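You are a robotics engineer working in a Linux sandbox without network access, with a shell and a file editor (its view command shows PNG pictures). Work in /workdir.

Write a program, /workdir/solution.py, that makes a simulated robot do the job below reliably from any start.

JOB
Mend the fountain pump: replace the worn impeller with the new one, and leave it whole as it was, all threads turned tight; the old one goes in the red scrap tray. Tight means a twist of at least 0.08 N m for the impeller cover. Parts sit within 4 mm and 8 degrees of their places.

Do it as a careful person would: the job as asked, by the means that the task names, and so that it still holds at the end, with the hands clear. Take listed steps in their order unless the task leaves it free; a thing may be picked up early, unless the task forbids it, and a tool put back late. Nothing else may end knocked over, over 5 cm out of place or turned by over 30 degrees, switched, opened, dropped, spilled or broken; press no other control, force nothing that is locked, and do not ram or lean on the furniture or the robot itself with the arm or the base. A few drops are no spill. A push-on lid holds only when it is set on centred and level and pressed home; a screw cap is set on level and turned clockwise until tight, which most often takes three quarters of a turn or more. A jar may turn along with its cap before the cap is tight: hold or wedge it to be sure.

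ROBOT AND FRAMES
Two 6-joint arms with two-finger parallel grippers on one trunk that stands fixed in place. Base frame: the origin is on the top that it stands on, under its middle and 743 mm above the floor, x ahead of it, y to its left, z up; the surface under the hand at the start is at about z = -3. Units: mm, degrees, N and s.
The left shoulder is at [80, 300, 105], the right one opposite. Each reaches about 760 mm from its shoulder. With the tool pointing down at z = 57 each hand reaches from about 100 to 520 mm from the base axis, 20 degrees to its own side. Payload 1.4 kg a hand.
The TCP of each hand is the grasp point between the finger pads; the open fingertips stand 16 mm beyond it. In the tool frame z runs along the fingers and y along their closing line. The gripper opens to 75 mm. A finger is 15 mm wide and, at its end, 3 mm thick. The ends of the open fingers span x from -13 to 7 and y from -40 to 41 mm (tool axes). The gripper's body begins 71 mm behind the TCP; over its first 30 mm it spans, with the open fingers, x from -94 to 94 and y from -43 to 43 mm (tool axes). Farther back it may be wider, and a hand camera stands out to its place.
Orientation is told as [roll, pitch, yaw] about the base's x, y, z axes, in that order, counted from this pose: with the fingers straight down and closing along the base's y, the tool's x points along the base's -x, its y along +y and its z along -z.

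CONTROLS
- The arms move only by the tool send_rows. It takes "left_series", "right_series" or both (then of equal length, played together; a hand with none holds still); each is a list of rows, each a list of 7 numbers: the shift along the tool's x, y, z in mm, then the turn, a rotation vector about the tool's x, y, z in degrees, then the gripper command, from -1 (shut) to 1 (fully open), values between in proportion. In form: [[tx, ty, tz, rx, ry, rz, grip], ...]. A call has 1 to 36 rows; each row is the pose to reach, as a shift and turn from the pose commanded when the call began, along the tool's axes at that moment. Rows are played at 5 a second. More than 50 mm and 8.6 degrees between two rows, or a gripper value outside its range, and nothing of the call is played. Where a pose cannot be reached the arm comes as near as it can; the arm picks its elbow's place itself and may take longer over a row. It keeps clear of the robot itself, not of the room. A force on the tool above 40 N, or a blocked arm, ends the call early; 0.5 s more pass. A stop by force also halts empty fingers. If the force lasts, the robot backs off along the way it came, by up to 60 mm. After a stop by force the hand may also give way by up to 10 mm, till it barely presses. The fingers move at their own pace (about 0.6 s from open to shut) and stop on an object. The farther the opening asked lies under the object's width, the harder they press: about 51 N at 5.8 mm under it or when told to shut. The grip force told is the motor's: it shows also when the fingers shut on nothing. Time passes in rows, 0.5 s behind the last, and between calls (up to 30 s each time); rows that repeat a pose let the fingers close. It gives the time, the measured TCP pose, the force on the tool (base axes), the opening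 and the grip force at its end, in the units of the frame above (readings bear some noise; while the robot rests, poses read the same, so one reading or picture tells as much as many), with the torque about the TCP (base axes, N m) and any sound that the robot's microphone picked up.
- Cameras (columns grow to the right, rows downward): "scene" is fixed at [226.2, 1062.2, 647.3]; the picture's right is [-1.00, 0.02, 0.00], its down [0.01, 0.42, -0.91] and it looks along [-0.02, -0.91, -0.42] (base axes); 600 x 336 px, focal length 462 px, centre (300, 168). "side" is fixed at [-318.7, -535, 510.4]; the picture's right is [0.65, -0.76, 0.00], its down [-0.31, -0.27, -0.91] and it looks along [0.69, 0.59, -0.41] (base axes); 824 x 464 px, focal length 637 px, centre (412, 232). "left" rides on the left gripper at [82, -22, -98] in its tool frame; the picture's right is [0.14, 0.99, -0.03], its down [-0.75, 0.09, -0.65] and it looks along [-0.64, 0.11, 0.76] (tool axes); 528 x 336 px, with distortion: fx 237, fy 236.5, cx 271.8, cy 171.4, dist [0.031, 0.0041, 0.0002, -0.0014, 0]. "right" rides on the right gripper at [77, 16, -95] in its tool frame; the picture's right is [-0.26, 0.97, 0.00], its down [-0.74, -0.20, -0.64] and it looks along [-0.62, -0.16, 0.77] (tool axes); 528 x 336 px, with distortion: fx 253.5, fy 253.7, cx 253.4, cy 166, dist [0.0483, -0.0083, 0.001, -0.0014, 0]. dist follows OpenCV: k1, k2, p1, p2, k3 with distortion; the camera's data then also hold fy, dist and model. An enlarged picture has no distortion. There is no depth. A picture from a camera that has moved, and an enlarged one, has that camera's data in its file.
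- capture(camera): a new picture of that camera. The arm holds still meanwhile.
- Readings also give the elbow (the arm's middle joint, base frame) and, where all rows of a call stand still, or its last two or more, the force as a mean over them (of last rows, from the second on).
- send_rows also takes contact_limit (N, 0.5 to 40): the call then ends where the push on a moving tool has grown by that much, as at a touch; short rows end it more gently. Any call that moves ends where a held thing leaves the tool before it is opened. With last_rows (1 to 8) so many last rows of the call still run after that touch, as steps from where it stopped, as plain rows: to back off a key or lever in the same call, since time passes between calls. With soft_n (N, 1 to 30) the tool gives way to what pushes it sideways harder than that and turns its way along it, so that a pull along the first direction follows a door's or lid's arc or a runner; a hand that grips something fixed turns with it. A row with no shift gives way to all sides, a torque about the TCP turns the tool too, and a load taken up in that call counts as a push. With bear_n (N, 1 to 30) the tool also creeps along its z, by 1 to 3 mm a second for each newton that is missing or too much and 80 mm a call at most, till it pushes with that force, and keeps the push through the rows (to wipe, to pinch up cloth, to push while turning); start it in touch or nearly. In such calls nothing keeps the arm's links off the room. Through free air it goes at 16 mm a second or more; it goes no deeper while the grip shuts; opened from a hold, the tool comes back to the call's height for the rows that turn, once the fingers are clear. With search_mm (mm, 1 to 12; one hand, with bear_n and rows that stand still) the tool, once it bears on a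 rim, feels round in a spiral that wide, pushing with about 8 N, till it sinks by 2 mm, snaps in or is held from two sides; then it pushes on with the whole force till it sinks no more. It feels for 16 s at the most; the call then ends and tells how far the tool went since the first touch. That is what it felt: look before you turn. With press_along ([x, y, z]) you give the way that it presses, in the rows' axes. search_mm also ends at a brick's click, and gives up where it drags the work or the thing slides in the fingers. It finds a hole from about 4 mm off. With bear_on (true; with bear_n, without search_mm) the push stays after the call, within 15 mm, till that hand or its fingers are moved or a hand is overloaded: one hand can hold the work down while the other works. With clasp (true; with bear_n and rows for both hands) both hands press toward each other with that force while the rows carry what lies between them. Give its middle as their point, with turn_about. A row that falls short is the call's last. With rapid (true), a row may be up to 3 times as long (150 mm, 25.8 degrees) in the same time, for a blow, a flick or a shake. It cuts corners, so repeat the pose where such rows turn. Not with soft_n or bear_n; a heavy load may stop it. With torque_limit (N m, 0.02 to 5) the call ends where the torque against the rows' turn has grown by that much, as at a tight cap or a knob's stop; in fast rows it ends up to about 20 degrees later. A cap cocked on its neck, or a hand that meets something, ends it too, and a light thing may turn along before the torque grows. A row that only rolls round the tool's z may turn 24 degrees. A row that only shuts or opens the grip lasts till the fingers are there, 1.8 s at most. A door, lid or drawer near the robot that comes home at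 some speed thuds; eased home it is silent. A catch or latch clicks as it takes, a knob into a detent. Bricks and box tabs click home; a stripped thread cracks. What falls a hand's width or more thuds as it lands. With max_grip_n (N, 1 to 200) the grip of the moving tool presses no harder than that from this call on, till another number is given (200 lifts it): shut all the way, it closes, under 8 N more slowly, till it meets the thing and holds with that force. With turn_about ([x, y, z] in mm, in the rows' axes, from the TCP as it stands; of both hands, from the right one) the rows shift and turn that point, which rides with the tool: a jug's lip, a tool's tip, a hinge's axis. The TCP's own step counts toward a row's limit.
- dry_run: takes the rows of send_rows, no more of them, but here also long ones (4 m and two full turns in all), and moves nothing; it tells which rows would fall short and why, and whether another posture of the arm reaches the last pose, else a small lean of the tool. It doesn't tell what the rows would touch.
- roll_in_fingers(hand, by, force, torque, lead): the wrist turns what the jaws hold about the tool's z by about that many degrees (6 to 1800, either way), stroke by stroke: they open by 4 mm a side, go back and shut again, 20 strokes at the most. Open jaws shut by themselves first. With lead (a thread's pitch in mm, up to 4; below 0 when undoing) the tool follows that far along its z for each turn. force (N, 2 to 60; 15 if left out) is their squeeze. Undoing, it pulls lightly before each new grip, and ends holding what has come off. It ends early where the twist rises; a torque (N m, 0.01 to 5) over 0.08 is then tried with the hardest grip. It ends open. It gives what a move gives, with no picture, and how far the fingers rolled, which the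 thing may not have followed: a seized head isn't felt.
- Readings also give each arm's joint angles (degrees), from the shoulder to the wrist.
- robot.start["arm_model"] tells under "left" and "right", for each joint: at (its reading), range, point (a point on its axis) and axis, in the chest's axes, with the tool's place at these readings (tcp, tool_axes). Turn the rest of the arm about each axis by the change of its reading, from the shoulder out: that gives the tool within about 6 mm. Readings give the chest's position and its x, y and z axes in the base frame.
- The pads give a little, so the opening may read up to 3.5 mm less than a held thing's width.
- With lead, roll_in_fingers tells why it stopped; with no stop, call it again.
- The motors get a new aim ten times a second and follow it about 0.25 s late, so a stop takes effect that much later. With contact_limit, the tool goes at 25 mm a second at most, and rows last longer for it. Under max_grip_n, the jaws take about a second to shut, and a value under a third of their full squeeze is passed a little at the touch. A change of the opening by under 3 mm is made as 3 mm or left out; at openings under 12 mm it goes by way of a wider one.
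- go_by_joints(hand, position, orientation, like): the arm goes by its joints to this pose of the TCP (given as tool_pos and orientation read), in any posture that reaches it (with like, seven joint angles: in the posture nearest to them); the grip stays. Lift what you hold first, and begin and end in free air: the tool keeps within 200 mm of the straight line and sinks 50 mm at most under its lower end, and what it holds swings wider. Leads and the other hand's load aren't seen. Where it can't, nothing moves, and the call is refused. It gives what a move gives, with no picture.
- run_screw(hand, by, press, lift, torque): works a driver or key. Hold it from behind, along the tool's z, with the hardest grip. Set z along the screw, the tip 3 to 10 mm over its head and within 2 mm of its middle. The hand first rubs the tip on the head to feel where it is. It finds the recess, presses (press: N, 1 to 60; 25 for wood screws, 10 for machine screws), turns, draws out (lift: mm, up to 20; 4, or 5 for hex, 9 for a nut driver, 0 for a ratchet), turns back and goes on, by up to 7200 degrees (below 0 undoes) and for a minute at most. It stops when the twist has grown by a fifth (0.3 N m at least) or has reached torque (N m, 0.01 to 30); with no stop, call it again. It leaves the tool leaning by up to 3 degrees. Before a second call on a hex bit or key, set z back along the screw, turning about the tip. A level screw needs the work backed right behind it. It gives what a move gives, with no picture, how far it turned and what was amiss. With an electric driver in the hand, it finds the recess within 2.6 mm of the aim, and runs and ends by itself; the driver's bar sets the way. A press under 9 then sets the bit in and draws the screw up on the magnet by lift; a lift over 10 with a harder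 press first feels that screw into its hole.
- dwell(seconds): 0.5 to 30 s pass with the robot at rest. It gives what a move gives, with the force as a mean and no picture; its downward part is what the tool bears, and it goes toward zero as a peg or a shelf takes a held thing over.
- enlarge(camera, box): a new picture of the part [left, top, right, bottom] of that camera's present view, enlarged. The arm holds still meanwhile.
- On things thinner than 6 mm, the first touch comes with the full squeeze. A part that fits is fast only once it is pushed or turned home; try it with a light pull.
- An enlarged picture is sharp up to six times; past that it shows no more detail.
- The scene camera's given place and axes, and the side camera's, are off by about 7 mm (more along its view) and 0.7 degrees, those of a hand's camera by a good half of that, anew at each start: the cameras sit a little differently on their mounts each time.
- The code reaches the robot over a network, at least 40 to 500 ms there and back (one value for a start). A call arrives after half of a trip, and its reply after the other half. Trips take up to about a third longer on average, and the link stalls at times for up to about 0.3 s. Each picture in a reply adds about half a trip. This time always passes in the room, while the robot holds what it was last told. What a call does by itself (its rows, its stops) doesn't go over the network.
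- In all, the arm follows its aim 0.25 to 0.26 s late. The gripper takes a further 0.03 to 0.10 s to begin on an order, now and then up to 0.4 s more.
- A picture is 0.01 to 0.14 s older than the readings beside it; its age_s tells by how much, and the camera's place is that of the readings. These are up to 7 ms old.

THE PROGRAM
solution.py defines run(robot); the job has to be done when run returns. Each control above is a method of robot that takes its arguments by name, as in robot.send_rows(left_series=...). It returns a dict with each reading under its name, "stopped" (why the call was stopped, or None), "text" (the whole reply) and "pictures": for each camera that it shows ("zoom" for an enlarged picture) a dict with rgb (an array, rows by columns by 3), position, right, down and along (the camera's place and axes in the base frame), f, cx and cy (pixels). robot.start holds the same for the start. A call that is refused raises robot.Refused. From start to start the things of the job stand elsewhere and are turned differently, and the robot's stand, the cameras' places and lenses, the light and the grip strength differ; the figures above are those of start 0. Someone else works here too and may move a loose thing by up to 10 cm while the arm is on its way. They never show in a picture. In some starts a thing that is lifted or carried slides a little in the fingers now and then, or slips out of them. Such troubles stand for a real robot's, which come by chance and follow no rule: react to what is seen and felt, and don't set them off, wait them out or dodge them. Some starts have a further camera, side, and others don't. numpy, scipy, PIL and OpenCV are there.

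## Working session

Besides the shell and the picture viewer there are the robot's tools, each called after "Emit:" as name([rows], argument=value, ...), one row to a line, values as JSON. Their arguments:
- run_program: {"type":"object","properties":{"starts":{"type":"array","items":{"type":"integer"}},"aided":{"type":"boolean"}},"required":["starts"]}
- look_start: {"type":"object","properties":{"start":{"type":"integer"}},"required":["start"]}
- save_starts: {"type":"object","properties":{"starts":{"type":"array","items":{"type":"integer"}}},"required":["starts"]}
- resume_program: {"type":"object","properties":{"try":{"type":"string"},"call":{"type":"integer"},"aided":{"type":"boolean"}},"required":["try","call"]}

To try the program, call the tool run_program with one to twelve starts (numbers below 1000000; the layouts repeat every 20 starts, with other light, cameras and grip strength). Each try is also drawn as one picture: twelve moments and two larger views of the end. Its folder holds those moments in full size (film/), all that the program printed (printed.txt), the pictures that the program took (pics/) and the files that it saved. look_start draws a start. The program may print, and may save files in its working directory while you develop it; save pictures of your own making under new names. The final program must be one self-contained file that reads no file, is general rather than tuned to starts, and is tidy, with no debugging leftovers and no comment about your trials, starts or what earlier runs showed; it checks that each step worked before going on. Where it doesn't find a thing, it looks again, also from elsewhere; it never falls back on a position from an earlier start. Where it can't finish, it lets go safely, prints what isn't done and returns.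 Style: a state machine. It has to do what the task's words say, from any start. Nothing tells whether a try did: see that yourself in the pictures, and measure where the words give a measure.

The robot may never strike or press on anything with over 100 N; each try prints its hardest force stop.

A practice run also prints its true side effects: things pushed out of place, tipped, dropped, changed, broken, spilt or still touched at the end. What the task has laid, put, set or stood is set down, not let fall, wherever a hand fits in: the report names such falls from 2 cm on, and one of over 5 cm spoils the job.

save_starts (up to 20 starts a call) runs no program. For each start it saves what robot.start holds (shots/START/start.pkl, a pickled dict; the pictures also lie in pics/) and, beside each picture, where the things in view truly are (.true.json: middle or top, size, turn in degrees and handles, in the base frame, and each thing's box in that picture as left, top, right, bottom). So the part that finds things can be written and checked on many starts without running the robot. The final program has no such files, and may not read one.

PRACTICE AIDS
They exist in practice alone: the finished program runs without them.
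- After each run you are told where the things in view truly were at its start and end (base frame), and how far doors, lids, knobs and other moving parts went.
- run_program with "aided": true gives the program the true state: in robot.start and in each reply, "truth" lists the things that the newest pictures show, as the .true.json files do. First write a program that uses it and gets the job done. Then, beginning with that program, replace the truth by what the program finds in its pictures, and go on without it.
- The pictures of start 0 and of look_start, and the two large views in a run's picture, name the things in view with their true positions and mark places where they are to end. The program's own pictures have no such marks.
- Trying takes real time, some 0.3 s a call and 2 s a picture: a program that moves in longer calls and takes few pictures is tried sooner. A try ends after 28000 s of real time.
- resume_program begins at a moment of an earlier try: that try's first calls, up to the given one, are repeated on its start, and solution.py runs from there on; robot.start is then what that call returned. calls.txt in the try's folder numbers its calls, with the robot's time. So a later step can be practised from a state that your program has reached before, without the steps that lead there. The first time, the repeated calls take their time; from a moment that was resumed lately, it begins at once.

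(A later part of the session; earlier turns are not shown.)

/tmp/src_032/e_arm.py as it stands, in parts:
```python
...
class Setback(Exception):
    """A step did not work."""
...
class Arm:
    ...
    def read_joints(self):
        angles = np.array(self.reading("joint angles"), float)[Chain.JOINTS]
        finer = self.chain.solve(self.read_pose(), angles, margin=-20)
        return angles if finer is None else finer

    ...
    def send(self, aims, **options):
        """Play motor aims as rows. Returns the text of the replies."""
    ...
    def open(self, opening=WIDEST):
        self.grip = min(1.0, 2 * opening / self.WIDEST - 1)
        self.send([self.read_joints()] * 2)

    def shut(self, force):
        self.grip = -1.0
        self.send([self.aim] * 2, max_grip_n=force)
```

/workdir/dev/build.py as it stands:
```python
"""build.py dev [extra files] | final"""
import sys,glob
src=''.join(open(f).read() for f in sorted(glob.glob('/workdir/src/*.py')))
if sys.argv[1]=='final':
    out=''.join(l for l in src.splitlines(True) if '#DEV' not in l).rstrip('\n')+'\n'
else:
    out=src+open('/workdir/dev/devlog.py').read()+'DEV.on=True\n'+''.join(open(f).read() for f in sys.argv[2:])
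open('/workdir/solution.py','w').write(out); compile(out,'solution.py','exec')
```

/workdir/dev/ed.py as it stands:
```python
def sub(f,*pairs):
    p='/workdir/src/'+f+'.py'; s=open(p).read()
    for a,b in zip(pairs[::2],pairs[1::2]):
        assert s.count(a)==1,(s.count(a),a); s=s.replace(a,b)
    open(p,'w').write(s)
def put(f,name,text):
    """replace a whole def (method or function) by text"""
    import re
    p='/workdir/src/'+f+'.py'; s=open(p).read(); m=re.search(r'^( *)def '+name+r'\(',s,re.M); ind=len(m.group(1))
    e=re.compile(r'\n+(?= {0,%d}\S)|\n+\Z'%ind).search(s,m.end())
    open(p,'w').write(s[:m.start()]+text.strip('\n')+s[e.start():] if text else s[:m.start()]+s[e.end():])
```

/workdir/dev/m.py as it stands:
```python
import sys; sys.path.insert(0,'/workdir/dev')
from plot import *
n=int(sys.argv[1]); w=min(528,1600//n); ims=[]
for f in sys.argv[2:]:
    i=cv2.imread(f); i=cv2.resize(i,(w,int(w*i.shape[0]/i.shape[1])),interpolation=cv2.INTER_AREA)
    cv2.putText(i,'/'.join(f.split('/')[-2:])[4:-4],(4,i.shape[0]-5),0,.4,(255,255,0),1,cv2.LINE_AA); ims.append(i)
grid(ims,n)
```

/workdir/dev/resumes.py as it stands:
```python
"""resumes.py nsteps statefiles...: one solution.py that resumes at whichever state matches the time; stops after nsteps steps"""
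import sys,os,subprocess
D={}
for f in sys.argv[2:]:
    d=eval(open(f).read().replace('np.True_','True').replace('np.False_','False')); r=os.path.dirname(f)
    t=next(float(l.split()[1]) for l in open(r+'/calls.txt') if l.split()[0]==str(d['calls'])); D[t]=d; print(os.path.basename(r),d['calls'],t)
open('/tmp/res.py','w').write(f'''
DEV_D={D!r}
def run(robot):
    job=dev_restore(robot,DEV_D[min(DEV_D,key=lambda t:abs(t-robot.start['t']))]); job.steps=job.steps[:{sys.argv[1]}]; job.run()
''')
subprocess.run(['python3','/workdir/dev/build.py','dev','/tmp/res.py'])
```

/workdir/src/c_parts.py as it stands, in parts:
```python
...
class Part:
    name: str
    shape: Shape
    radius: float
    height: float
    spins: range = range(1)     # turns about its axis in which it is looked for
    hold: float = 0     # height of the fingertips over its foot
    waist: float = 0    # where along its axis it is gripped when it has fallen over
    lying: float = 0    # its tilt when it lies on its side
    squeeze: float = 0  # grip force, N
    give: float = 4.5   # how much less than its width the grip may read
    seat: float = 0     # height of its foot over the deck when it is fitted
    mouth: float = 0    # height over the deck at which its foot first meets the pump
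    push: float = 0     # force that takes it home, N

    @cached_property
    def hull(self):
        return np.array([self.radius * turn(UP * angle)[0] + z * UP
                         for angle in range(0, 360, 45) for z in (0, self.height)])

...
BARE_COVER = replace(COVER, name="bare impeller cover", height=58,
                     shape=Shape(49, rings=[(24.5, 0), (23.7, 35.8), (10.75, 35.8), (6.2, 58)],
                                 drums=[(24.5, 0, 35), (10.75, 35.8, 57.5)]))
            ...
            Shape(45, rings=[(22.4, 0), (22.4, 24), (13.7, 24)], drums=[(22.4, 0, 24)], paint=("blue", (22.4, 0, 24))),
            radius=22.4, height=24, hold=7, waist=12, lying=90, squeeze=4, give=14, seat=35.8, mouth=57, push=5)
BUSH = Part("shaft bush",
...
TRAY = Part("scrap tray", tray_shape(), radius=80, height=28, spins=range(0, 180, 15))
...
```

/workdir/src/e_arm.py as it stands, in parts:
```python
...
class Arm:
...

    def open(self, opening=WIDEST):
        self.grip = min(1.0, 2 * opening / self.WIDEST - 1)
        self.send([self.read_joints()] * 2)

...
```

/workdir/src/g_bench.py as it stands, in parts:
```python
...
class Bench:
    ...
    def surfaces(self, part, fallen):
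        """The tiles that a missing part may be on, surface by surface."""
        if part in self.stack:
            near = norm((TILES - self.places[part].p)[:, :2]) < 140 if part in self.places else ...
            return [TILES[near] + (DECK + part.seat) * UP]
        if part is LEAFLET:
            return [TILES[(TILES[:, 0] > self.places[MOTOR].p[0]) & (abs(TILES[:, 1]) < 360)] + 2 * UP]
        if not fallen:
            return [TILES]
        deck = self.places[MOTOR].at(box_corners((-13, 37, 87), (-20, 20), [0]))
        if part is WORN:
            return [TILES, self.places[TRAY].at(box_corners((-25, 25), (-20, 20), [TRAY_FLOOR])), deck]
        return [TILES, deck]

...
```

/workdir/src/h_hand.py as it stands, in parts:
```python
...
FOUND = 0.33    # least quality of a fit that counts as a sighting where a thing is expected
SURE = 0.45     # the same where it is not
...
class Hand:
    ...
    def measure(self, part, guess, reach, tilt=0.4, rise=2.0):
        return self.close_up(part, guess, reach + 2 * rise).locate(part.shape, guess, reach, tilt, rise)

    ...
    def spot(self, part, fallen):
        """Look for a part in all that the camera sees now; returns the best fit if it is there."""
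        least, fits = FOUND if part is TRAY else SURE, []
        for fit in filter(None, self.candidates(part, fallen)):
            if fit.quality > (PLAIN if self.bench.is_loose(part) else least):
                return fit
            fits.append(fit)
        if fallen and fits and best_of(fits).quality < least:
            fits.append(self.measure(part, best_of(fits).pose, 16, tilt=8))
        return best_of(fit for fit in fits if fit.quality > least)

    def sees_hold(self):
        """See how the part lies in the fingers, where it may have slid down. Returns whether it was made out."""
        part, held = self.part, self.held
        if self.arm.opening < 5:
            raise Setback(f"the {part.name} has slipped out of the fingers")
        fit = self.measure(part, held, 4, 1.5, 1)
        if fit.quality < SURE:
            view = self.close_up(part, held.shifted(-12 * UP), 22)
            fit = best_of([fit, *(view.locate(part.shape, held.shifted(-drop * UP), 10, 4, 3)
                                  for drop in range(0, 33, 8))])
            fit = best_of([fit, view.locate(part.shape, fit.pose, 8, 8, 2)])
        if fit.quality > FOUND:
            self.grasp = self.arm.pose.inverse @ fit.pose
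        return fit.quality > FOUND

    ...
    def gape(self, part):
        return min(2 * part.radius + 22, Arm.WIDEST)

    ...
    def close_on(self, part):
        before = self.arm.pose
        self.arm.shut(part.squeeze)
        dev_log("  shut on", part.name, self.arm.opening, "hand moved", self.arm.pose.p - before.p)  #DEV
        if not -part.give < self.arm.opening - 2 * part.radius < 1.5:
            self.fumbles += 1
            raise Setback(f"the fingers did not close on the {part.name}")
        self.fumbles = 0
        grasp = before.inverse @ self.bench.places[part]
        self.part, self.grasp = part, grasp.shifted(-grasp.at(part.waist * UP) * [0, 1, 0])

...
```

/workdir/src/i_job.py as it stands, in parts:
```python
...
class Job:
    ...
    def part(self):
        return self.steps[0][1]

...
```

Emit:
resume_program(try="032_start209", call=365, aided=true)

```text
start 209: the program ran to its end; ended at 1970 s after 561 calls; force stops 0; side effects: none; picture: runs/033_start209/film.png
truly, at the start (base frame, mm): new impeller middle [162.0, 90.0, 25.0], turned 37.0 degrees; foam ring middle [303.0, 156.0, 114.0], turned -95.0 degrees; strainer cage middle [303.0, 156.0, 101.0], turned -95.0 degrees; red scrap tray top [289.0, -100.0, 4.0], turned -89.0 degrees; pump leaflet middle [598.0, 271.0, 132.0], turned -99.0 degrees; pump motor middle [300.0, 121.0, 48.0], turned -95.0 degrees; scrap tray middle [289.0, -100.0, 14.0], turned -89.0 degrees
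truly, at the end (base frame, mm): new impeller middle [303.0, 156.0, 57.0], turned 86.0 degrees; shaft bushing middle [303.0, 157.0, 88.0], turned -104.0 degrees; foam ring middle [254.0, 431.0, 12.0], turned -22.0 degrees; impeller cover middle [161.0, -8.0, 28.0], turned -134.0 degrees; strainer cage middle [307.0, 318.0, 34.0], turned -58.0 degrees; worn impeller middle [289.0, -107.0, 29.0], turned -151.0 degrees; red scrap tray top [289.0, -100.0, 4.0], turned -89.0 degrees; pump motor middle [300.0, 121.0, 48.0], turned -95.0 degrees; scrap tray middle [289.0, -100.0, 14.0], turned -89.0 degrees; pump leaflet middle [598.0, 271.0, 132.0], turned -99.0 degrees
locate: the foam ring has come off the impeller cover
pick_up_fallen: the bare impeller cover is no longer where it was
pick_up_fallen: the fingers did not close on the bare impeller cover
pick_up_fallen: the fingers did not close on the bare impeller cover
pick_up_fallen: the fingers did not close on the bare impeller cover
pick_up_fallen: the bare impeller cover is no longer where it was
pick_up_fallen: the fingers did not close on the bare impeller cover
pick_up_fallen: the fingers did not close on the bare impeller cover
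pick_up_fallen: the fingers did not close on the bare impeller cover
locate: the bare impeller cover cannot be made out
locate: the bare impeller cover cannot be made out
locate: the bare impeller cover cannot be made out
locate: the bare impeller cover cannot be made out
Not done: fit the bare impeller cover, fit the foam ring, fit the strainer cage.
```

```bash
cd /workdir && grep -v "^~" runs/033_start209/log.txt | awk '/come off/{f=1} f' | awk '!($2=="fit" && $5<0.4)' | head -14 | cut -c1-125; grep "_bare q" runs/033_start209/log.txt | tr -d '[]' | awk '$5>0.45{printf "%d,%d,%d\n", int($7/20)*20,int($8/20)*20,$5*20}' | sort | uniq -c | awk '{printf "%s(%s) ",$2,$1}'; F=$(grep "_bare q" runs/033_start209/log.txt | awk '$5>0.45{print "runs/033_start209/"$3".jpg"}'); python3 dev/m.py 3 $(echo "$F" | sed -n '1p;12p;$p')
```

```text
  466 TROUBLE Setback('the foam ring has come off the impeller cover') locate:1757 find:1685 search:1652 check_foam:1669
  466 STATE recover bare impeller cover t 1026.8 cpu 80
  468 STATE locate bare impeller cover t 1031.0 cpu 80
  486    fit f486_142_bare q 0.41 at [ 224.84 -124.78   24.9 ] d [ 0.39 -6.91  0.4 ] tilt [56.16  9.74]
  487    fit f487_144_bare q 0.54 at [272.75 207.35  88.82] d [-2.97  3.65 -1.68] tilt [ -7.59 -56.63]
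  487    fit f487_146_bare q 0.56 at [268.94 171.75  89.83] d [-3.95  1.24 -0.67] tilt [ 7.59 56.63]
  487    fit f487_147_bare q 0.48 at [282.14 206.08  88.7 ] d [ 1.5  -3.22 -1.8 ] tilt [ -7.75 -56.62]
  487    fit f487_148_bare q 0.49 at [278.18 170.57  89.94] d [ 0.37 -1.39 -0.56] tilt [ 7.57 56.63]
  488    fit f488_152_bare q 0.45 at [280.8  206.41  89.93] d [-0.7   4.4  -0.57] tilt [ -7.69 -56.63]
  490    fit f490_154_bare q 0.49 at [273.52 175.52  90.19] d [4.58 3.77 0.35] tilt [ 7.77 56.46]
  491 STATE pick_up_fallen bare impeller cover t 1073.6 cpu 104
  495 TROUBLE Setback('the bare impeller cover is no longer where it was') pick_up_fallen:1777 seize:1337
  495 STATE recover bare impeller cover t 1085.6 cpu 105
  497 STATE locate bare impeller cover t 1090.3 cpu 105
260,160,11(6) 260,160,9(5) 260,200,10(4) 260,200,11(2) 260,200,9(5) 280,200,9(5) 320,180,11(6) 320,180,12(9) 340,180,11(5) 340,180,12(4) 340,180,13(2) 340,280,9(1) 460,60,9(1) 
```

View /workdir/pics/m.png

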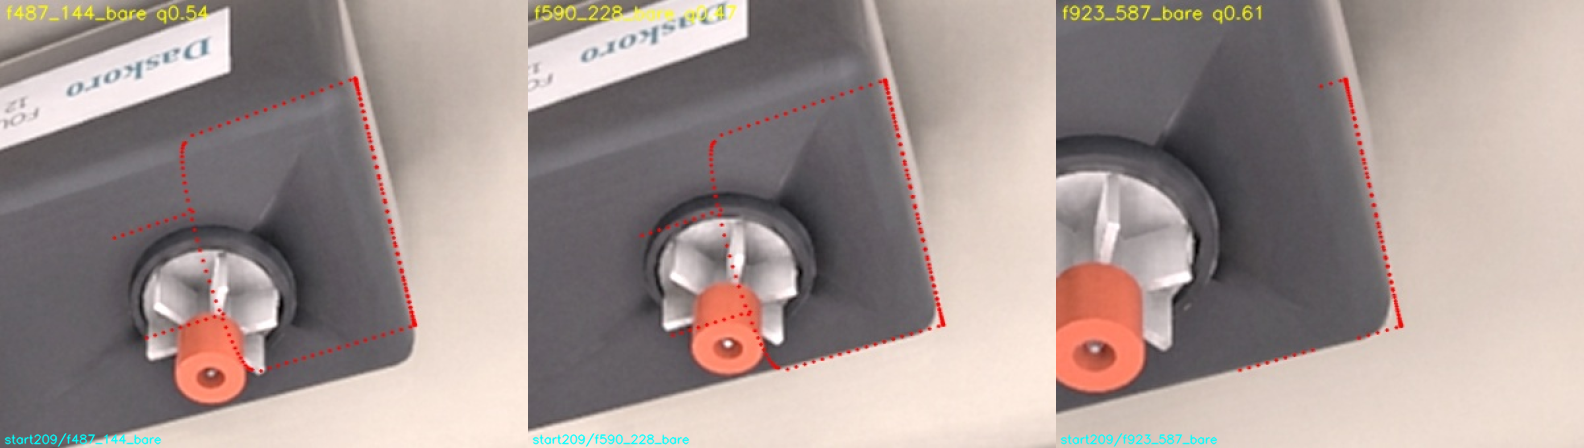

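```bash
cd /workdir && PYTHONPATH=dev python3 - <<'EOF'
from ed import *
sub('h_hand','least, fits = FOUND if part is TRAY else SURE, []','least, fits = {TRAY: FOUND, BARE_COVER: SURE + 0.1}.get(part, SURE), []')
sub('g_bench','        if not fallen:\n','        if not fallen or part is BARE_COVER:\n')
EOF
R=runs/032_start; python3 dev/resumes.py 9 ${R}209/state_365_locate.txt ${R}210/state_163_locate.txt ${R}200/state_157_recover.txt ${R}208/state_078_recover.txt >/dev/null
```

```text
(no output)
```

Emit:
resume_program(try="032_start209", call=365, aided=true)

```text
start 209: the program ran to its end; ended at 2771 s after 902 calls; force stops 0; side effects: none; picture: runs/034_start209/film.png
truly, at the start (base frame, mm): new impeller middle [162.0, 90.0, 25.0], turned 37.0 degrees; foam ring middle [303.0, 156.0, 114.0], turned -95.0 degrees; strainer cage middle [303.0, 156.0, 101.0], turned -95.0 degrees; red scrap tray top [289.0, -100.0, 4.0], turned -89.0 degrees; pump leaflet middle [598.0, 271.0, 132.0], turned -99.0 degrees; pump motor middle [300.0, 121.0, 48.0], turned -95.0 degrees; scrap tray middle [289.0, -100.0, 14.0], turned -89.0 degrees
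truly, at the end (base frame, mm): new impeller middle [303.0, 156.0, 57.0], turned 85.0 degrees; shaft bushing middle [304.0, 156.0, 88.0], turned -105.0 degrees; foam ring middle [158.0, 27.0, 12.0], turned 161.0 degrees; impeller cover middle [303.0, 157.0, 95.0], turned -124.0 degrees; strainer cage middle [307.0, 318.0, 34.0], turned -58.0 degrees; worn impeller middle [289.0, -107.0, 29.0], turned -151.0 degrees; red scrap tray top [289.0, -100.0, 4.0], turned -89.0 degrees; pump motor middle [300.0, 121.0, 48.0], turned -95.0 degrees; scrap tray middle [289.0, -100.0, 14.0], turned -89.0 degrees; pump leaflet middle [598.0, 271.0, 132.0], turned -99.0 degrees
locate: the foam ring has come off the impeller cover
locate: the bare impeller cover cannot be made out
locate: the bare impeller cover cannot be made out
locate: the bare impeller cover cannot be made out
locate: the bare impeller cover cannot be made out
lift: the foam ring is not in the fingers as it should be
put_on: the left hand cannot reach [290. 155. 176.]
put_aside: the foam ring does not stand where it was set down
put_on: the foam ring has slid in the fingers
put_aside: the foam ring does not stand where it was set down
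put_on: the foam ring has slid in the fingers
put_aside: the foam ring does not stand where it was set down
put_on: the foam ring has slid in the fingers
put_aside: the foam ring does not stand where it was set down
put_on: the foam ring has slid in the fingers
put_aside: the foam ring does not stand where it was set down
put_on: the foam ring is not in the fingers as it should be
Not done: fit the foam ring, fit the strainer cage.
```

```bash
cd /workdir; L=runs/034_start209/log.txt; grep -v "^~" $L | awk '/come off/{f=1} /STATE grip bare/{exit} f' | tr -d '[]' | awk '$2=="fit" && $5>0.54{printf "%s:%s@%d,%d,%d ",substr($3,2,3),$5,$7,$8,$9} $2=="TROUBLE"{print "T"}' | cut -c1-420; echo; grep -v "^~" $L | awk '/STATE grip foam/{f=1} f' | awk '!($2=="fit" && $5<0.3)' | grep -v "STATE\|spot\|TEXT" | head -24 | cut -c1-125; F=$(grep -A3 "STATE lift foam" $L | grep "_foam q" | awk '{print "runs/034_start209/"$3".jpg"}'); python3 dev/m.py 3 $(echo "$F" | sed -n '1p;4p;7p')
```

```text
T
478:0.63@333,195,24 509:0.71@237,99,24 526:0.64@334,195,23 526:0.62@344,194,24 542:0.59@336,194,23 542:0.61@344,193,24 T
560:0.59@336,194,24 560:0.57@343,193,24 579:0.57@338,194,24 579:0.64@344,193,24 595:0.6@336,194,24 595:0.58@337,194,24 T
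612:0.58@337,194,24 612:0.63@344,193,24 629:0.61@336,195,24 629:0.65@344,194,24 643:0.63@334,195,24 643:0.59@343,193,24 T
665:0.59@336,194,24 665:0.6@343,193,24 682:0.61@336,194,24 682:0.62@343,193,24 698:0.63@339,194,24 698:0.56@343,193,24 T
742:0.61@148,-9,1 744:0.55@150,-10,4 

  887    fit f887_423_foam q 0.84 at [247.27 436.57  -0.42] d [-0.24  0.22 -0.41] tilt [ 0.38 -0.86]
  889    fit f889_424_foam q 0.84 at [247.82 435.65  -0.43] d [ 0.55 -0.92 -0.01] tilt [ 0.41 -0.93]
  892   shut on foam ring 38.5 hand moved [ 0.19 -0.09  0.  ]
  896    fit f896_427_foam q 0.32 at [247.86 442.57  21.4 ] d [1.01 6.9  0.12] tilt [2.69 1.73]
  896    fit f896_431_foam q 0.33 at [253.99 444.06  22.25] d [6.13 1.49 0.85] tilt [-4.45 -1.22]
  896 TROUBLE Setback('the foam ring is not in the fingers as it should be') lift:1808 lift:1372 check_hold:1190
  910   down [-0.14 -0.12 -3.34]
  914    fit f914_439_foam q 0.81 at [151.59  31.38   3.86] d [1.23 1.73 6.43] tilt [-0.03  0.71]
  916    fit f916_440_foam q 0.76 at [151.29  30.86   3.57] d [-0.3  -0.52 -0.29] tilt [0.06 0.47]
  919    fit f919_441_foam q 0.81 at [151.09  30.8    3.82] d [-0.2  -0.06  0.25] tilt [0.04 0.78]
  921    fit f921_442_foam q 0.79 at [150.7   30.55   3.54] d [-0.39 -0.25 -0.27] tilt [0.1  0.79]
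  923   shut on foam ring 37.5 hand moved [0.19 0.1  0.1 ]
  927    fit f927_444_foam q 0.34 at [152.14  31.71  30.56] d [ 1.29 -0.36 -0.75] tilt [1.52 1.62]
  927    fit f927_445_foam q 0.36 at [156.05  18.47  22.68] d [  5.2  -13.6   -0.63] tilt [-1.29  4.54]
  927    fit f927_449_foam q 0.42 at [154.83  21.2   23.85] d [-1.21  2.74  1.17] tilt [ 2.6  18.07]
  929    fit f929_450_bare q 0.64 at [297.53 156.21  65.79] d [ 1.68 -0.08 -0.21] tilt [-0.02  0.33]
  929 TROUBLE Setback('the left hand cannot reach [290. 155. 176.]') put_on:1832 travel:1054
  935    fit f935_451_foam q 0.39 at [149.9   33.04  28.4 ] d [-0.37  0.08  0.32] tilt [ 0.3  -0.62]
  936    fit f936_452_foam q 0.42 at [149.98  32.94  28.26] d [-0.29 -0.02  0.18] tilt [ 0.18 -0.47]
  936    fit f936_453_foam q 0.32 at [153.59  30.14  20.07] d [ 3.31 -2.82 -0.01] tilt [-4.96 -2.54]
  936    fit f936_454_foam q 0.3 at [154.85  27.14  14.13] d [ 4.58 -5.82  2.05] tilt [-1.58  0.74]
  936    fit f936_457_foam q 0.42 at [150.01  32.92  28.23] d [ 0.03 -0.02 -0.03] tilt [ 0.13 -0.47]
  942   down [-0.12 -2.43 -8.1 ]
  946    fit f946_458_foam q 0.3 at [151.18  29.36  -6.02] d [0.31 0.51 1.16] tilt [0.1  0.07]
```

View /workdir/pics/m.png

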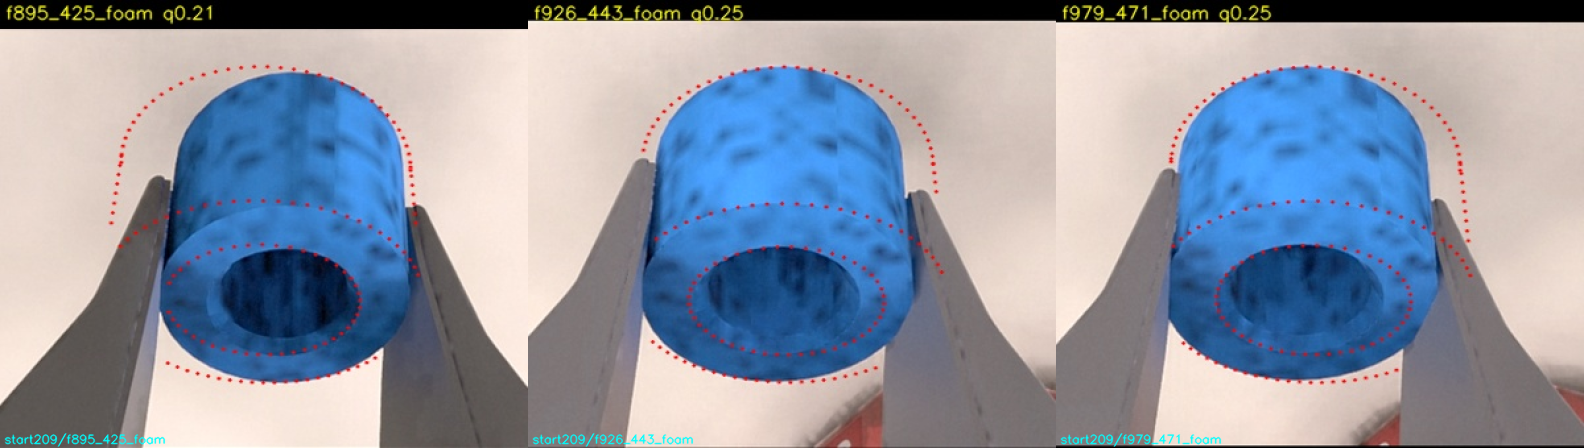

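```bash
cd /workdir && PYTHONPATH=dev python3 - <<'EOF'
from ed import *
sub('c_parts','squeeze=4, give=14, ','','''    give: float = 4.5   # how much less than its width the grip may read
''','','    squeeze: float = 0  # grip force, N','    squeeze: float = 0  # grip force, N; with none, the fingers only just touch it, so that it stays round')
sub('h_hand','if not -part.give < self.arm.opening','if not -4.5 < self.arm.opening','''        self.arm.shut(part.squeeze)
''','''        if part.squeeze:
            self.arm.shut(part.squeeze)
        else:
            self.arm.open(2 * part.radius - 2)
''')
EOF
S=$(grep "STATE locate foam" runs/034_start209/log.txt | head -1 | awk '{print $1}'); echo $S; R=runs/032_start; python3 dev/resumes.py 9 runs/034_start209/state_${S}_locate.txt ${R}210/state_163_locate.txt ${R}200/state_157_recover.txt ${R}208/state_078_recover.txt
```

```text
882
034_start209 882 1919.6
032_start210 163 336.3
032_start200 157 291.3
032_start208 78 158.6
```

Emit:
resume_program(try="034_start209", call=882, aided=true)

```text
start 209: the program ran to its end; ended at 3548 s after 721 calls; force stops 0; side effects: pump foam is still touched; picture: runs/035_start209/film.png
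truly, at the start (base frame, mm): new impeller middle [162.0, 90.0, 25.0], turned 37.0 degrees; foam ring middle [303.0, 156.0, 114.0], turned -95.0 degrees; strainer cage middle [303.0, 156.0, 101.0], turned -95.0 degrees; red scrap tray top [289.0, -100.0, 4.0], turned -89.0 degrees; pump leaflet middle [598.0, 271.0, 132.0], turned -99.0 degrees; pump motor middle [300.0, 121.0, 48.0], turned -95.0 degrees; scrap tray middle [289.0, -100.0, 14.0], turned -89.0 degrees
truly, at the end (base frame, mm): new impeller middle [303.0, 156.0, 57.0], turned 85.0 degrees; shaft bushing middle [304.0, 156.0, 88.0], turned -105.0 degrees; foam ring middle [270.0, 316.0, 205.0], turned -55.0 degrees; impeller cover middle [303.0, 157.0, 95.0], turned -124.0 degrees; strainer cage middle [307.0, 318.0, 34.0], turned -58.0 degrees; worn impeller middle [289.0, -107.0, 29.0], turned -151.0 degrees; red scrap tray top [289.0, -100.0, 4.0], turned -89.0 degrees; pump motor middle [300.0, 121.0, 48.0], turned -95.0 degrees; scrap tray middle [289.0, -100.0, 14.0], turned -89.0 degrees; pump leaflet middle [598.0, 271.0, 132.0], turned -99.0 degrees
grip: the fingers did not close on the foam ring
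locate: the foam ring is nowhere to be seen
locate: the foam ring is nowhere to be seen
locate: the foam ring cannot be made out
Not done: fit the foam ring, fit the strainer cage.
```

```bash
cd /workdir; grep -v "^~" runs/035_start209/log.txt | head -9 | cut -c1-140
```

```text
  882 STATE locate foam ring t 0 cpu 1
  884    fit f884_1_foam q 0.79 at [247.77 436.35  -0.18] d [-2.63  2.13 -0.48] tilt [ 0.3  -0.74]
  884 STATE grip foam ring t 1926.3 cpu 2
  887    fit f887_2_foam q 0.84 at [247.33 436.65  -0.38] d [-0.45  0.3  -0.2 ] tilt [ 0.38 -0.88]
  889    fit f889_3_foam q 0.84 at [247.22 436.56  -0.62] d [-0.1  -0.1  -0.24] tilt [ 0.42 -0.87]
  892   shut on foam ring 47.5 hand moved [-0.09 -0.11 -0.17]
  892 TROUBLE Setback('the fingers did not close on the foam ring') grip:1792 seize:1341 close_on:1352
  892 STATE recover foam ring t 1940.8 cpu 2
  894 STATE locate foam ring t 1943.3 cpu 2
```

```bash
cd /workdir && PYTHONPATH=dev python3 - <<'EOF'
from ed import *
sub('e_arm','def open(self, opening=WIDEST):','def open(self, opening=WIDEST, rows=2):','self.send([self.read_joints()] * 2)','self.send([self.read_joints()] * rows)')
sub('h_hand','self.arm.open(2 * part.radius - 2)','self.arm.open(2 * part.radius - 2, rows=10)','''            self.fumbles += 1
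''','''            self.fumbles += 1
            self.arm.open(self.gape(part))
''')
EOF
R=runs/032_start; python3 dev/resumes.py 9 runs/034_start209/state_882_locate.txt ${R}210/state_163_locate.txt ${R}200/state_157_recover.txt ${R}208/state_078_recover.txt >/dev/null
```

```text
(no output)
```

Emit:
resume_program(try="034_start209", call=882, aided=true)

```text
start 209: the program ran to its end; ended at 3027 s after 493 calls; force stops 0; side effects: pump foam is still touched; picture: runs/036_start209/film.png
truly, at the start (base frame, mm): new impeller middle [162.0, 90.0, 25.0], turned 37.0 degrees; foam ring middle [303.0, 156.0, 114.0], turned -95.0 degrees; strainer cage middle [303.0, 156.0, 101.0], turned -95.0 degrees; red scrap tray top [289.0, -100.0, 4.0], turned -89.0 degrees; pump leaflet middle [598.0, 271.0, 132.0], turned -99.0 degrees; pump motor middle [300.0, 121.0, 48.0], turned -95.0 degrees; scrap tray middle [289.0, -100.0, 14.0], turned -89.0 degrees
truly, at the end (base frame, mm): foam ring middle [271.0, 313.0, 201.0], turned -56.0 degrees; impeller cover middle [303.0, 157.0, 95.0], turned -124.0 degrees; strainer cage middle [307.0, 318.0, 34.0], turned -58.0 degrees; worn impeller middle [289.0, -107.0, 29.0], turned -151.0 degrees; red scrap tray top [289.0, -100.0, 4.0], turned -89.0 degrees; pump motor middle [300.0, 121.0, 48.0], turned -95.0 degrees; scrap tray middle [289.0, -100.0, 14.0], turned -89.0 degrees; pump leaflet middle [598.0, 271.0, 132.0], turned -99.0 degrees
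grip: the left arm was stopped: stopped in row 8 (left hand): the held thing left the tool; the commanded pose is now the measured one
locate: the foam ring cannot be made out
locate: the foam ring cannot be made out
locate: the foam ring cannot be made out
locate: the foam ring cannot be made out
locate: the foam ring cannot be made out
Not done: fit the foam ring, fit the strainer cage.
```

```bash
cd /workdir; PYTHONPATH=dev python3 - <<'EOF'
from ed import *
sub('e_arm','def open(self, opening=WIDEST, rows=2):','def open(self, opening=WIDEST):','self.send([self.read_joints()] * rows)','self.send([self.read_joints()] * 2)')
sub('h_hand','''        if part.squeeze:
            self.arm.shut(part.squeeze)
        else:
            self.arm.open(2 * part.radius - 2, rows=10)
''','''        self.arm.shut(part.squeeze)
''','''            self.arm.open(self.gape(part))
            raise Setback(f"the fingers did not''','''            raise Setback(f"the fingers did not''','if not -4.5 < self.arm.opening','if not -4.5 - part.squash < self.arm.opening',
'''        fit = self.measure(part, held, 4, 1.5, 1)
''','''        if part.squash:
            return True     # out of round, it cannot be measured
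        fit = self.measure(part, held, 4, 1.5, 1)
''')
sub('c_parts','    squeeze: float = 0  # grip force, N; with none, the fingers only just touch it, so that it stays round','''    squeeze: float = 0  # grip force, N
    squash: float = 0   # how far it may give in that grip''','lying=90, seat=35.8','lying=90, squeeze=3, squash=9, seat=35.8')
EOF
R=runs/032_start; python3 dev/resumes.py 9 runs/034_start209/state_882_locate.txt ${R}210/state_163_locate.txt ${R}200/state_157_recover.txt ${R}208/state_078_recover.txt >/dev/null
```

```text
(no output)
```

Emit:
resume_program(try="034_start209", call=882, aided=true)

```text
start 209: the program ran to its end; ended at 2091 s after 91 calls; force stops 0; side effects: none; picture: runs/037_start209/film.png
truly, at the start (base frame, mm): new impeller middle [162.0, 90.0, 25.0], turned 37.0 degrees; foam ring middle [303.0, 156.0, 114.0], turned -95.0 degrees; strainer cage middle [303.0, 156.0, 101.0], turned -95.0 degrees; red scrap tray top [289.0, -100.0, 4.0], turned -89.0 degrees; pump leaflet middle [598.0, 271.0, 132.0], turned -99.0 degrees; pump motor middle [300.0, 121.0, 48.0], turned -95.0 degrees; scrap tray middle [289.0, -100.0, 14.0], turned -89.0 degrees
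truly, at the end (base frame, mm): foam ring middle [304.0, 157.0, 114.0], turned -53.0 degrees; impeller cover middle [303.0, 157.0, 95.0], turned -124.0 degrees; strainer cage middle [303.0, 157.0, 101.0], turned -95.0 degrees; worn impeller middle [289.0, -107.0, 29.0], turned -151.0 degrees; red scrap tray top [289.0, -100.0, 4.0], turned -89.0 degrees; pump motor middle [300.0, 121.0, 48.0], turned -95.0 degrees; scrap tray middle [289.0, -100.0, 14.0], turned -89.0 degrees; pump leaflet middle [598.0, 271.0, 132.0], turned -99.0 degrees
The pump is mended.
```

Emit:
resume_program(try="032_start200", call=157, aided=true)

```text
start 200: the program ran to its end; ended at 1814 s after 696 calls; force stops 0; side effects: none; picture: runs/038_start200/film.png
truly, at the start (base frame, mm): new impeller middle [268.0, 194.0, 22.0], turned 147.0 degrees; strainer cage middle [240.0, 30.0, 98.0], turned -91.0 degrees; red scrap tray top [264.0, -245.0, 1.0], turned -106.0 degrees; scrap tray middle [264.0, -245.0, 11.0], turned -106.0 degrees; pump leaflet middle [541.0, 85.0, 130.0], turned -89.0 degrees; pump motor middle [240.0, -6.0, 45.0], turned -91.0 degrees
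truly, at the end (base frame, mm): new impeller middle [268.0, 194.0, 22.0], turned 147.0 degrees; shaft bushing middle [240.0, 30.0, 85.0], turned -92.0 degrees; foam ring middle [193.0, 133.0, 9.0], turned 162.0 degrees; impeller cover middle [315.0, 126.0, 20.0], turned -117.0 degrees; strainer cage middle [306.0, 327.0, 31.0], turned -27.0 degrees; worn impeller middle [240.0, 30.0, 54.0], turned -91.0 degrees; red scrap tray top [264.0, -245.0, 1.0], turned -106.0 degrees; scrap tray middle [264.0, -245.0, 11.0], turned -106.0 degrees; pump motor middle [240.0, -5.0, 45.0], turned -91.0 degrees; pump leaflet middle [619.0, 63.0, 130.0], turned -109.0 degrees
pick_up_fallen: the impeller cover is no longer where it was
pick_up_fallen: the impeller cover is not in the fingers as it should be
put_aside: the impeller cover does not stand where it was set down
locate: the foam ring has come off the impeller cover
pick_up_fallen: the bare impeller cover is no longer where it was
pick_up_fallen: the fingers did not close on the bare impeller cover
locate: the bare impeller cover cannot be made out
locate: the bare impeller cover cannot be made out
pick_up_fallen: the bare impeller cover is no longer where it was
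pick_up_fallen: the bare impeller cover is no longer where it was
pick_up_fallen: the fingers did not close on the bare impeller cover
pick_up_fallen: the fingers did not close on the bare impeller cover
shove_free: neither hand can get at the bare impeller cover
shove_free: neither hand can get at the bare impeller cover
shove_free: neither hand can get at the bare impeller cover
shove_free: neither hand can get at the bare impeller cover
Not done: take off the bare impeller cover, take off the shaft bush, scrap the worn impeller, fit the new impeller, fit the shaft bush, fit the bare impeller cover, fit the foam ring, fit the strainer cage.
```

Emit:
resume_program(try="032_start208", call=78, aided=true)

```text
start 208: the program ran to its end; ended at 943 s after 532 calls; force stops 0; side effects: none; picture: runs/039_start208/film.png
truly, at the start (base frame, mm): new impeller middle [240.0, 138.0, 21.0], turned -1.0 degrees; foam ring middle [297.0, 3.0, 110.0], turned -77.0 degrees; impeller cover middle [297.0, 3.0, 91.0], turned -77.0 degrees; strainer cage middle [297.0, 3.0, 97.0], turned -77.0 degrees; red scrap tray top [348.0, -252.0, 0.0], turned -86.0 degrees; scrap tray middle [348.0, -252.0, 10.0], turned -86.0 degrees; pump motor middle [305.0, -31.0, 44.0], turned -77.0 degrees; pump leaflet middle [600.0, -62.0, 129.0], turned -76.0 degrees
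truly, at the end (base frame, mm): new impeller middle [298.0, 4.0, 53.0], turned -17.0 degrees; foam ring middle [298.0, 3.0, 110.0], turned -76.0 degrees; impeller cover middle [298.0, 4.0, 91.0], turned -77.0 degrees; strainer cage middle [298.0, 4.0, 97.0], turned -15.0 degrees; worn impeller middle [351.0, -249.0, 25.0], turned -82.0 degrees; red scrap tray top [348.0, -252.0, 0.0], turned -86.0 degrees; scrap tray middle [348.0, -252.0, 10.0], turned -86.0 degrees; pump motor middle [306.0, -31.0, 44.0], turned -77.0 degrees; pump leaflet middle [600.0, -62.0, 129.0], turned -76.0 degrees
pick_up_fallen: the strainer cage is no longer where it was
The pump is mended.
```

Emit:
resume_program(try="032_start210", call=163, aided=true)

```text
start 210: the program ran to its end; ended at 2599 s after 1014 calls; force stops 0; side effects: none; picture: runs/040_start210/film.png
truly, at the start (base frame, mm): new impeller middle [299.0, -70.0, 20.0], turned -138.0 degrees; foam ring middle [274.0, 73.0, 110.0], turned -78.0 degrees; impeller cover middle [274.0, 73.0, 90.0], turned -78.0 degrees; strainer cage middle [274.0, 73.0, 96.0], turned -78.0 degrees; red scrap tray top [295.0, -181.0, -1.0], turned -76.0 degrees; scrap tray middle [295.0, -181.0, 9.0], turned -76.0 degrees; pump motor middle [281.0, 39.0, 44.0], turned -78.0 degrees; pump leaflet middle [584.0, 24.0, 128.0], turned -79.0 degrees
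truly, at the end (base frame, mm): new impeller middle [272.0, 72.0, 52.0], turned -136.0 degrees; foam ring middle [294.0, 136.0, 17.0], turned 13.0 degrees; impeller cover middle [272.0, 72.0, 90.0], turned 20.0 degrees; strainer cage middle [311.0, 261.0, 30.0], turned -44.0 degrees; worn impeller middle [292.0, -180.0, 24.0], turned -64.0 degrees; red scrap tray top [295.0, -181.0, -1.0], turned -76.0 degrees; scrap tray middle [295.0, -181.0, 9.0], turned -76.0 degrees; pump motor middle [280.0, 37.0, 44.0], turned -77.0 degrees; pump leaflet middle [584.0, 24.0, 128.0], turned -79.0 degrees
pick_up_fallen: the impeller cover is no longer where it was
locate: the foam ring has come off the impeller cover
lift: the right arm was stopped: stopped in row 15 (right hand): the held thing left the tool; the commanded pose is now the measured one
shove_free: neither hand can get at the bare impeller cover
shove_free: neither hand can get at the bare impeller cover
shove_free: neither hand can get at the bare impeller cover
shove_free: neither hand can get at the bare impeller cover
shove_free: neither hand can get at the bare impeller cover
shove_free: neither hand can get at the bare impeller cover
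locate: the right arm fell short of its aim
locate: the right arm fell short of its aim
locate: the right arm fell short of its aim
locate: the right arm fell short of its aim
locate: the right arm fell short of its aim
locate: the right arm fell short of its aim
locate: the right arm fell short of its aim
locate: the right arm fell short of its aim
locate: the right arm fell short of its aim
locate: the right arm fell short of its aim
locate: the right arm fell short of its aim
locate: the right arm fell short of its aim
locate: the right arm fell short of its aim
Not done: fit the foam ring, fit the strainer cage.
```

```bash
cd /workdir; ls; ls runs | tail -20; wc -l src/*.py
```

```text
dev
pics
runs
shots
solution.py
src
start0
032_start200
032_start201
032_start202
032_start203
032_start204
032_start205
032_start206
032_start207
032_start208
032_start209
032_start210
032_start211
033_start209
034_start209
035_start209
036_start209
037_start209
038_start200
039_start208
040_start210
  117 src/a_head.py
   64 src/b_shape.py
  148 src/c_parts.py
  256 src/d_view.py
  227 src/e_arm.py
   64 src/f_eye.py
  118 src/g_bench.py
  569 src/h_hand.py
  349 src/i_job.py
 1912 total
```

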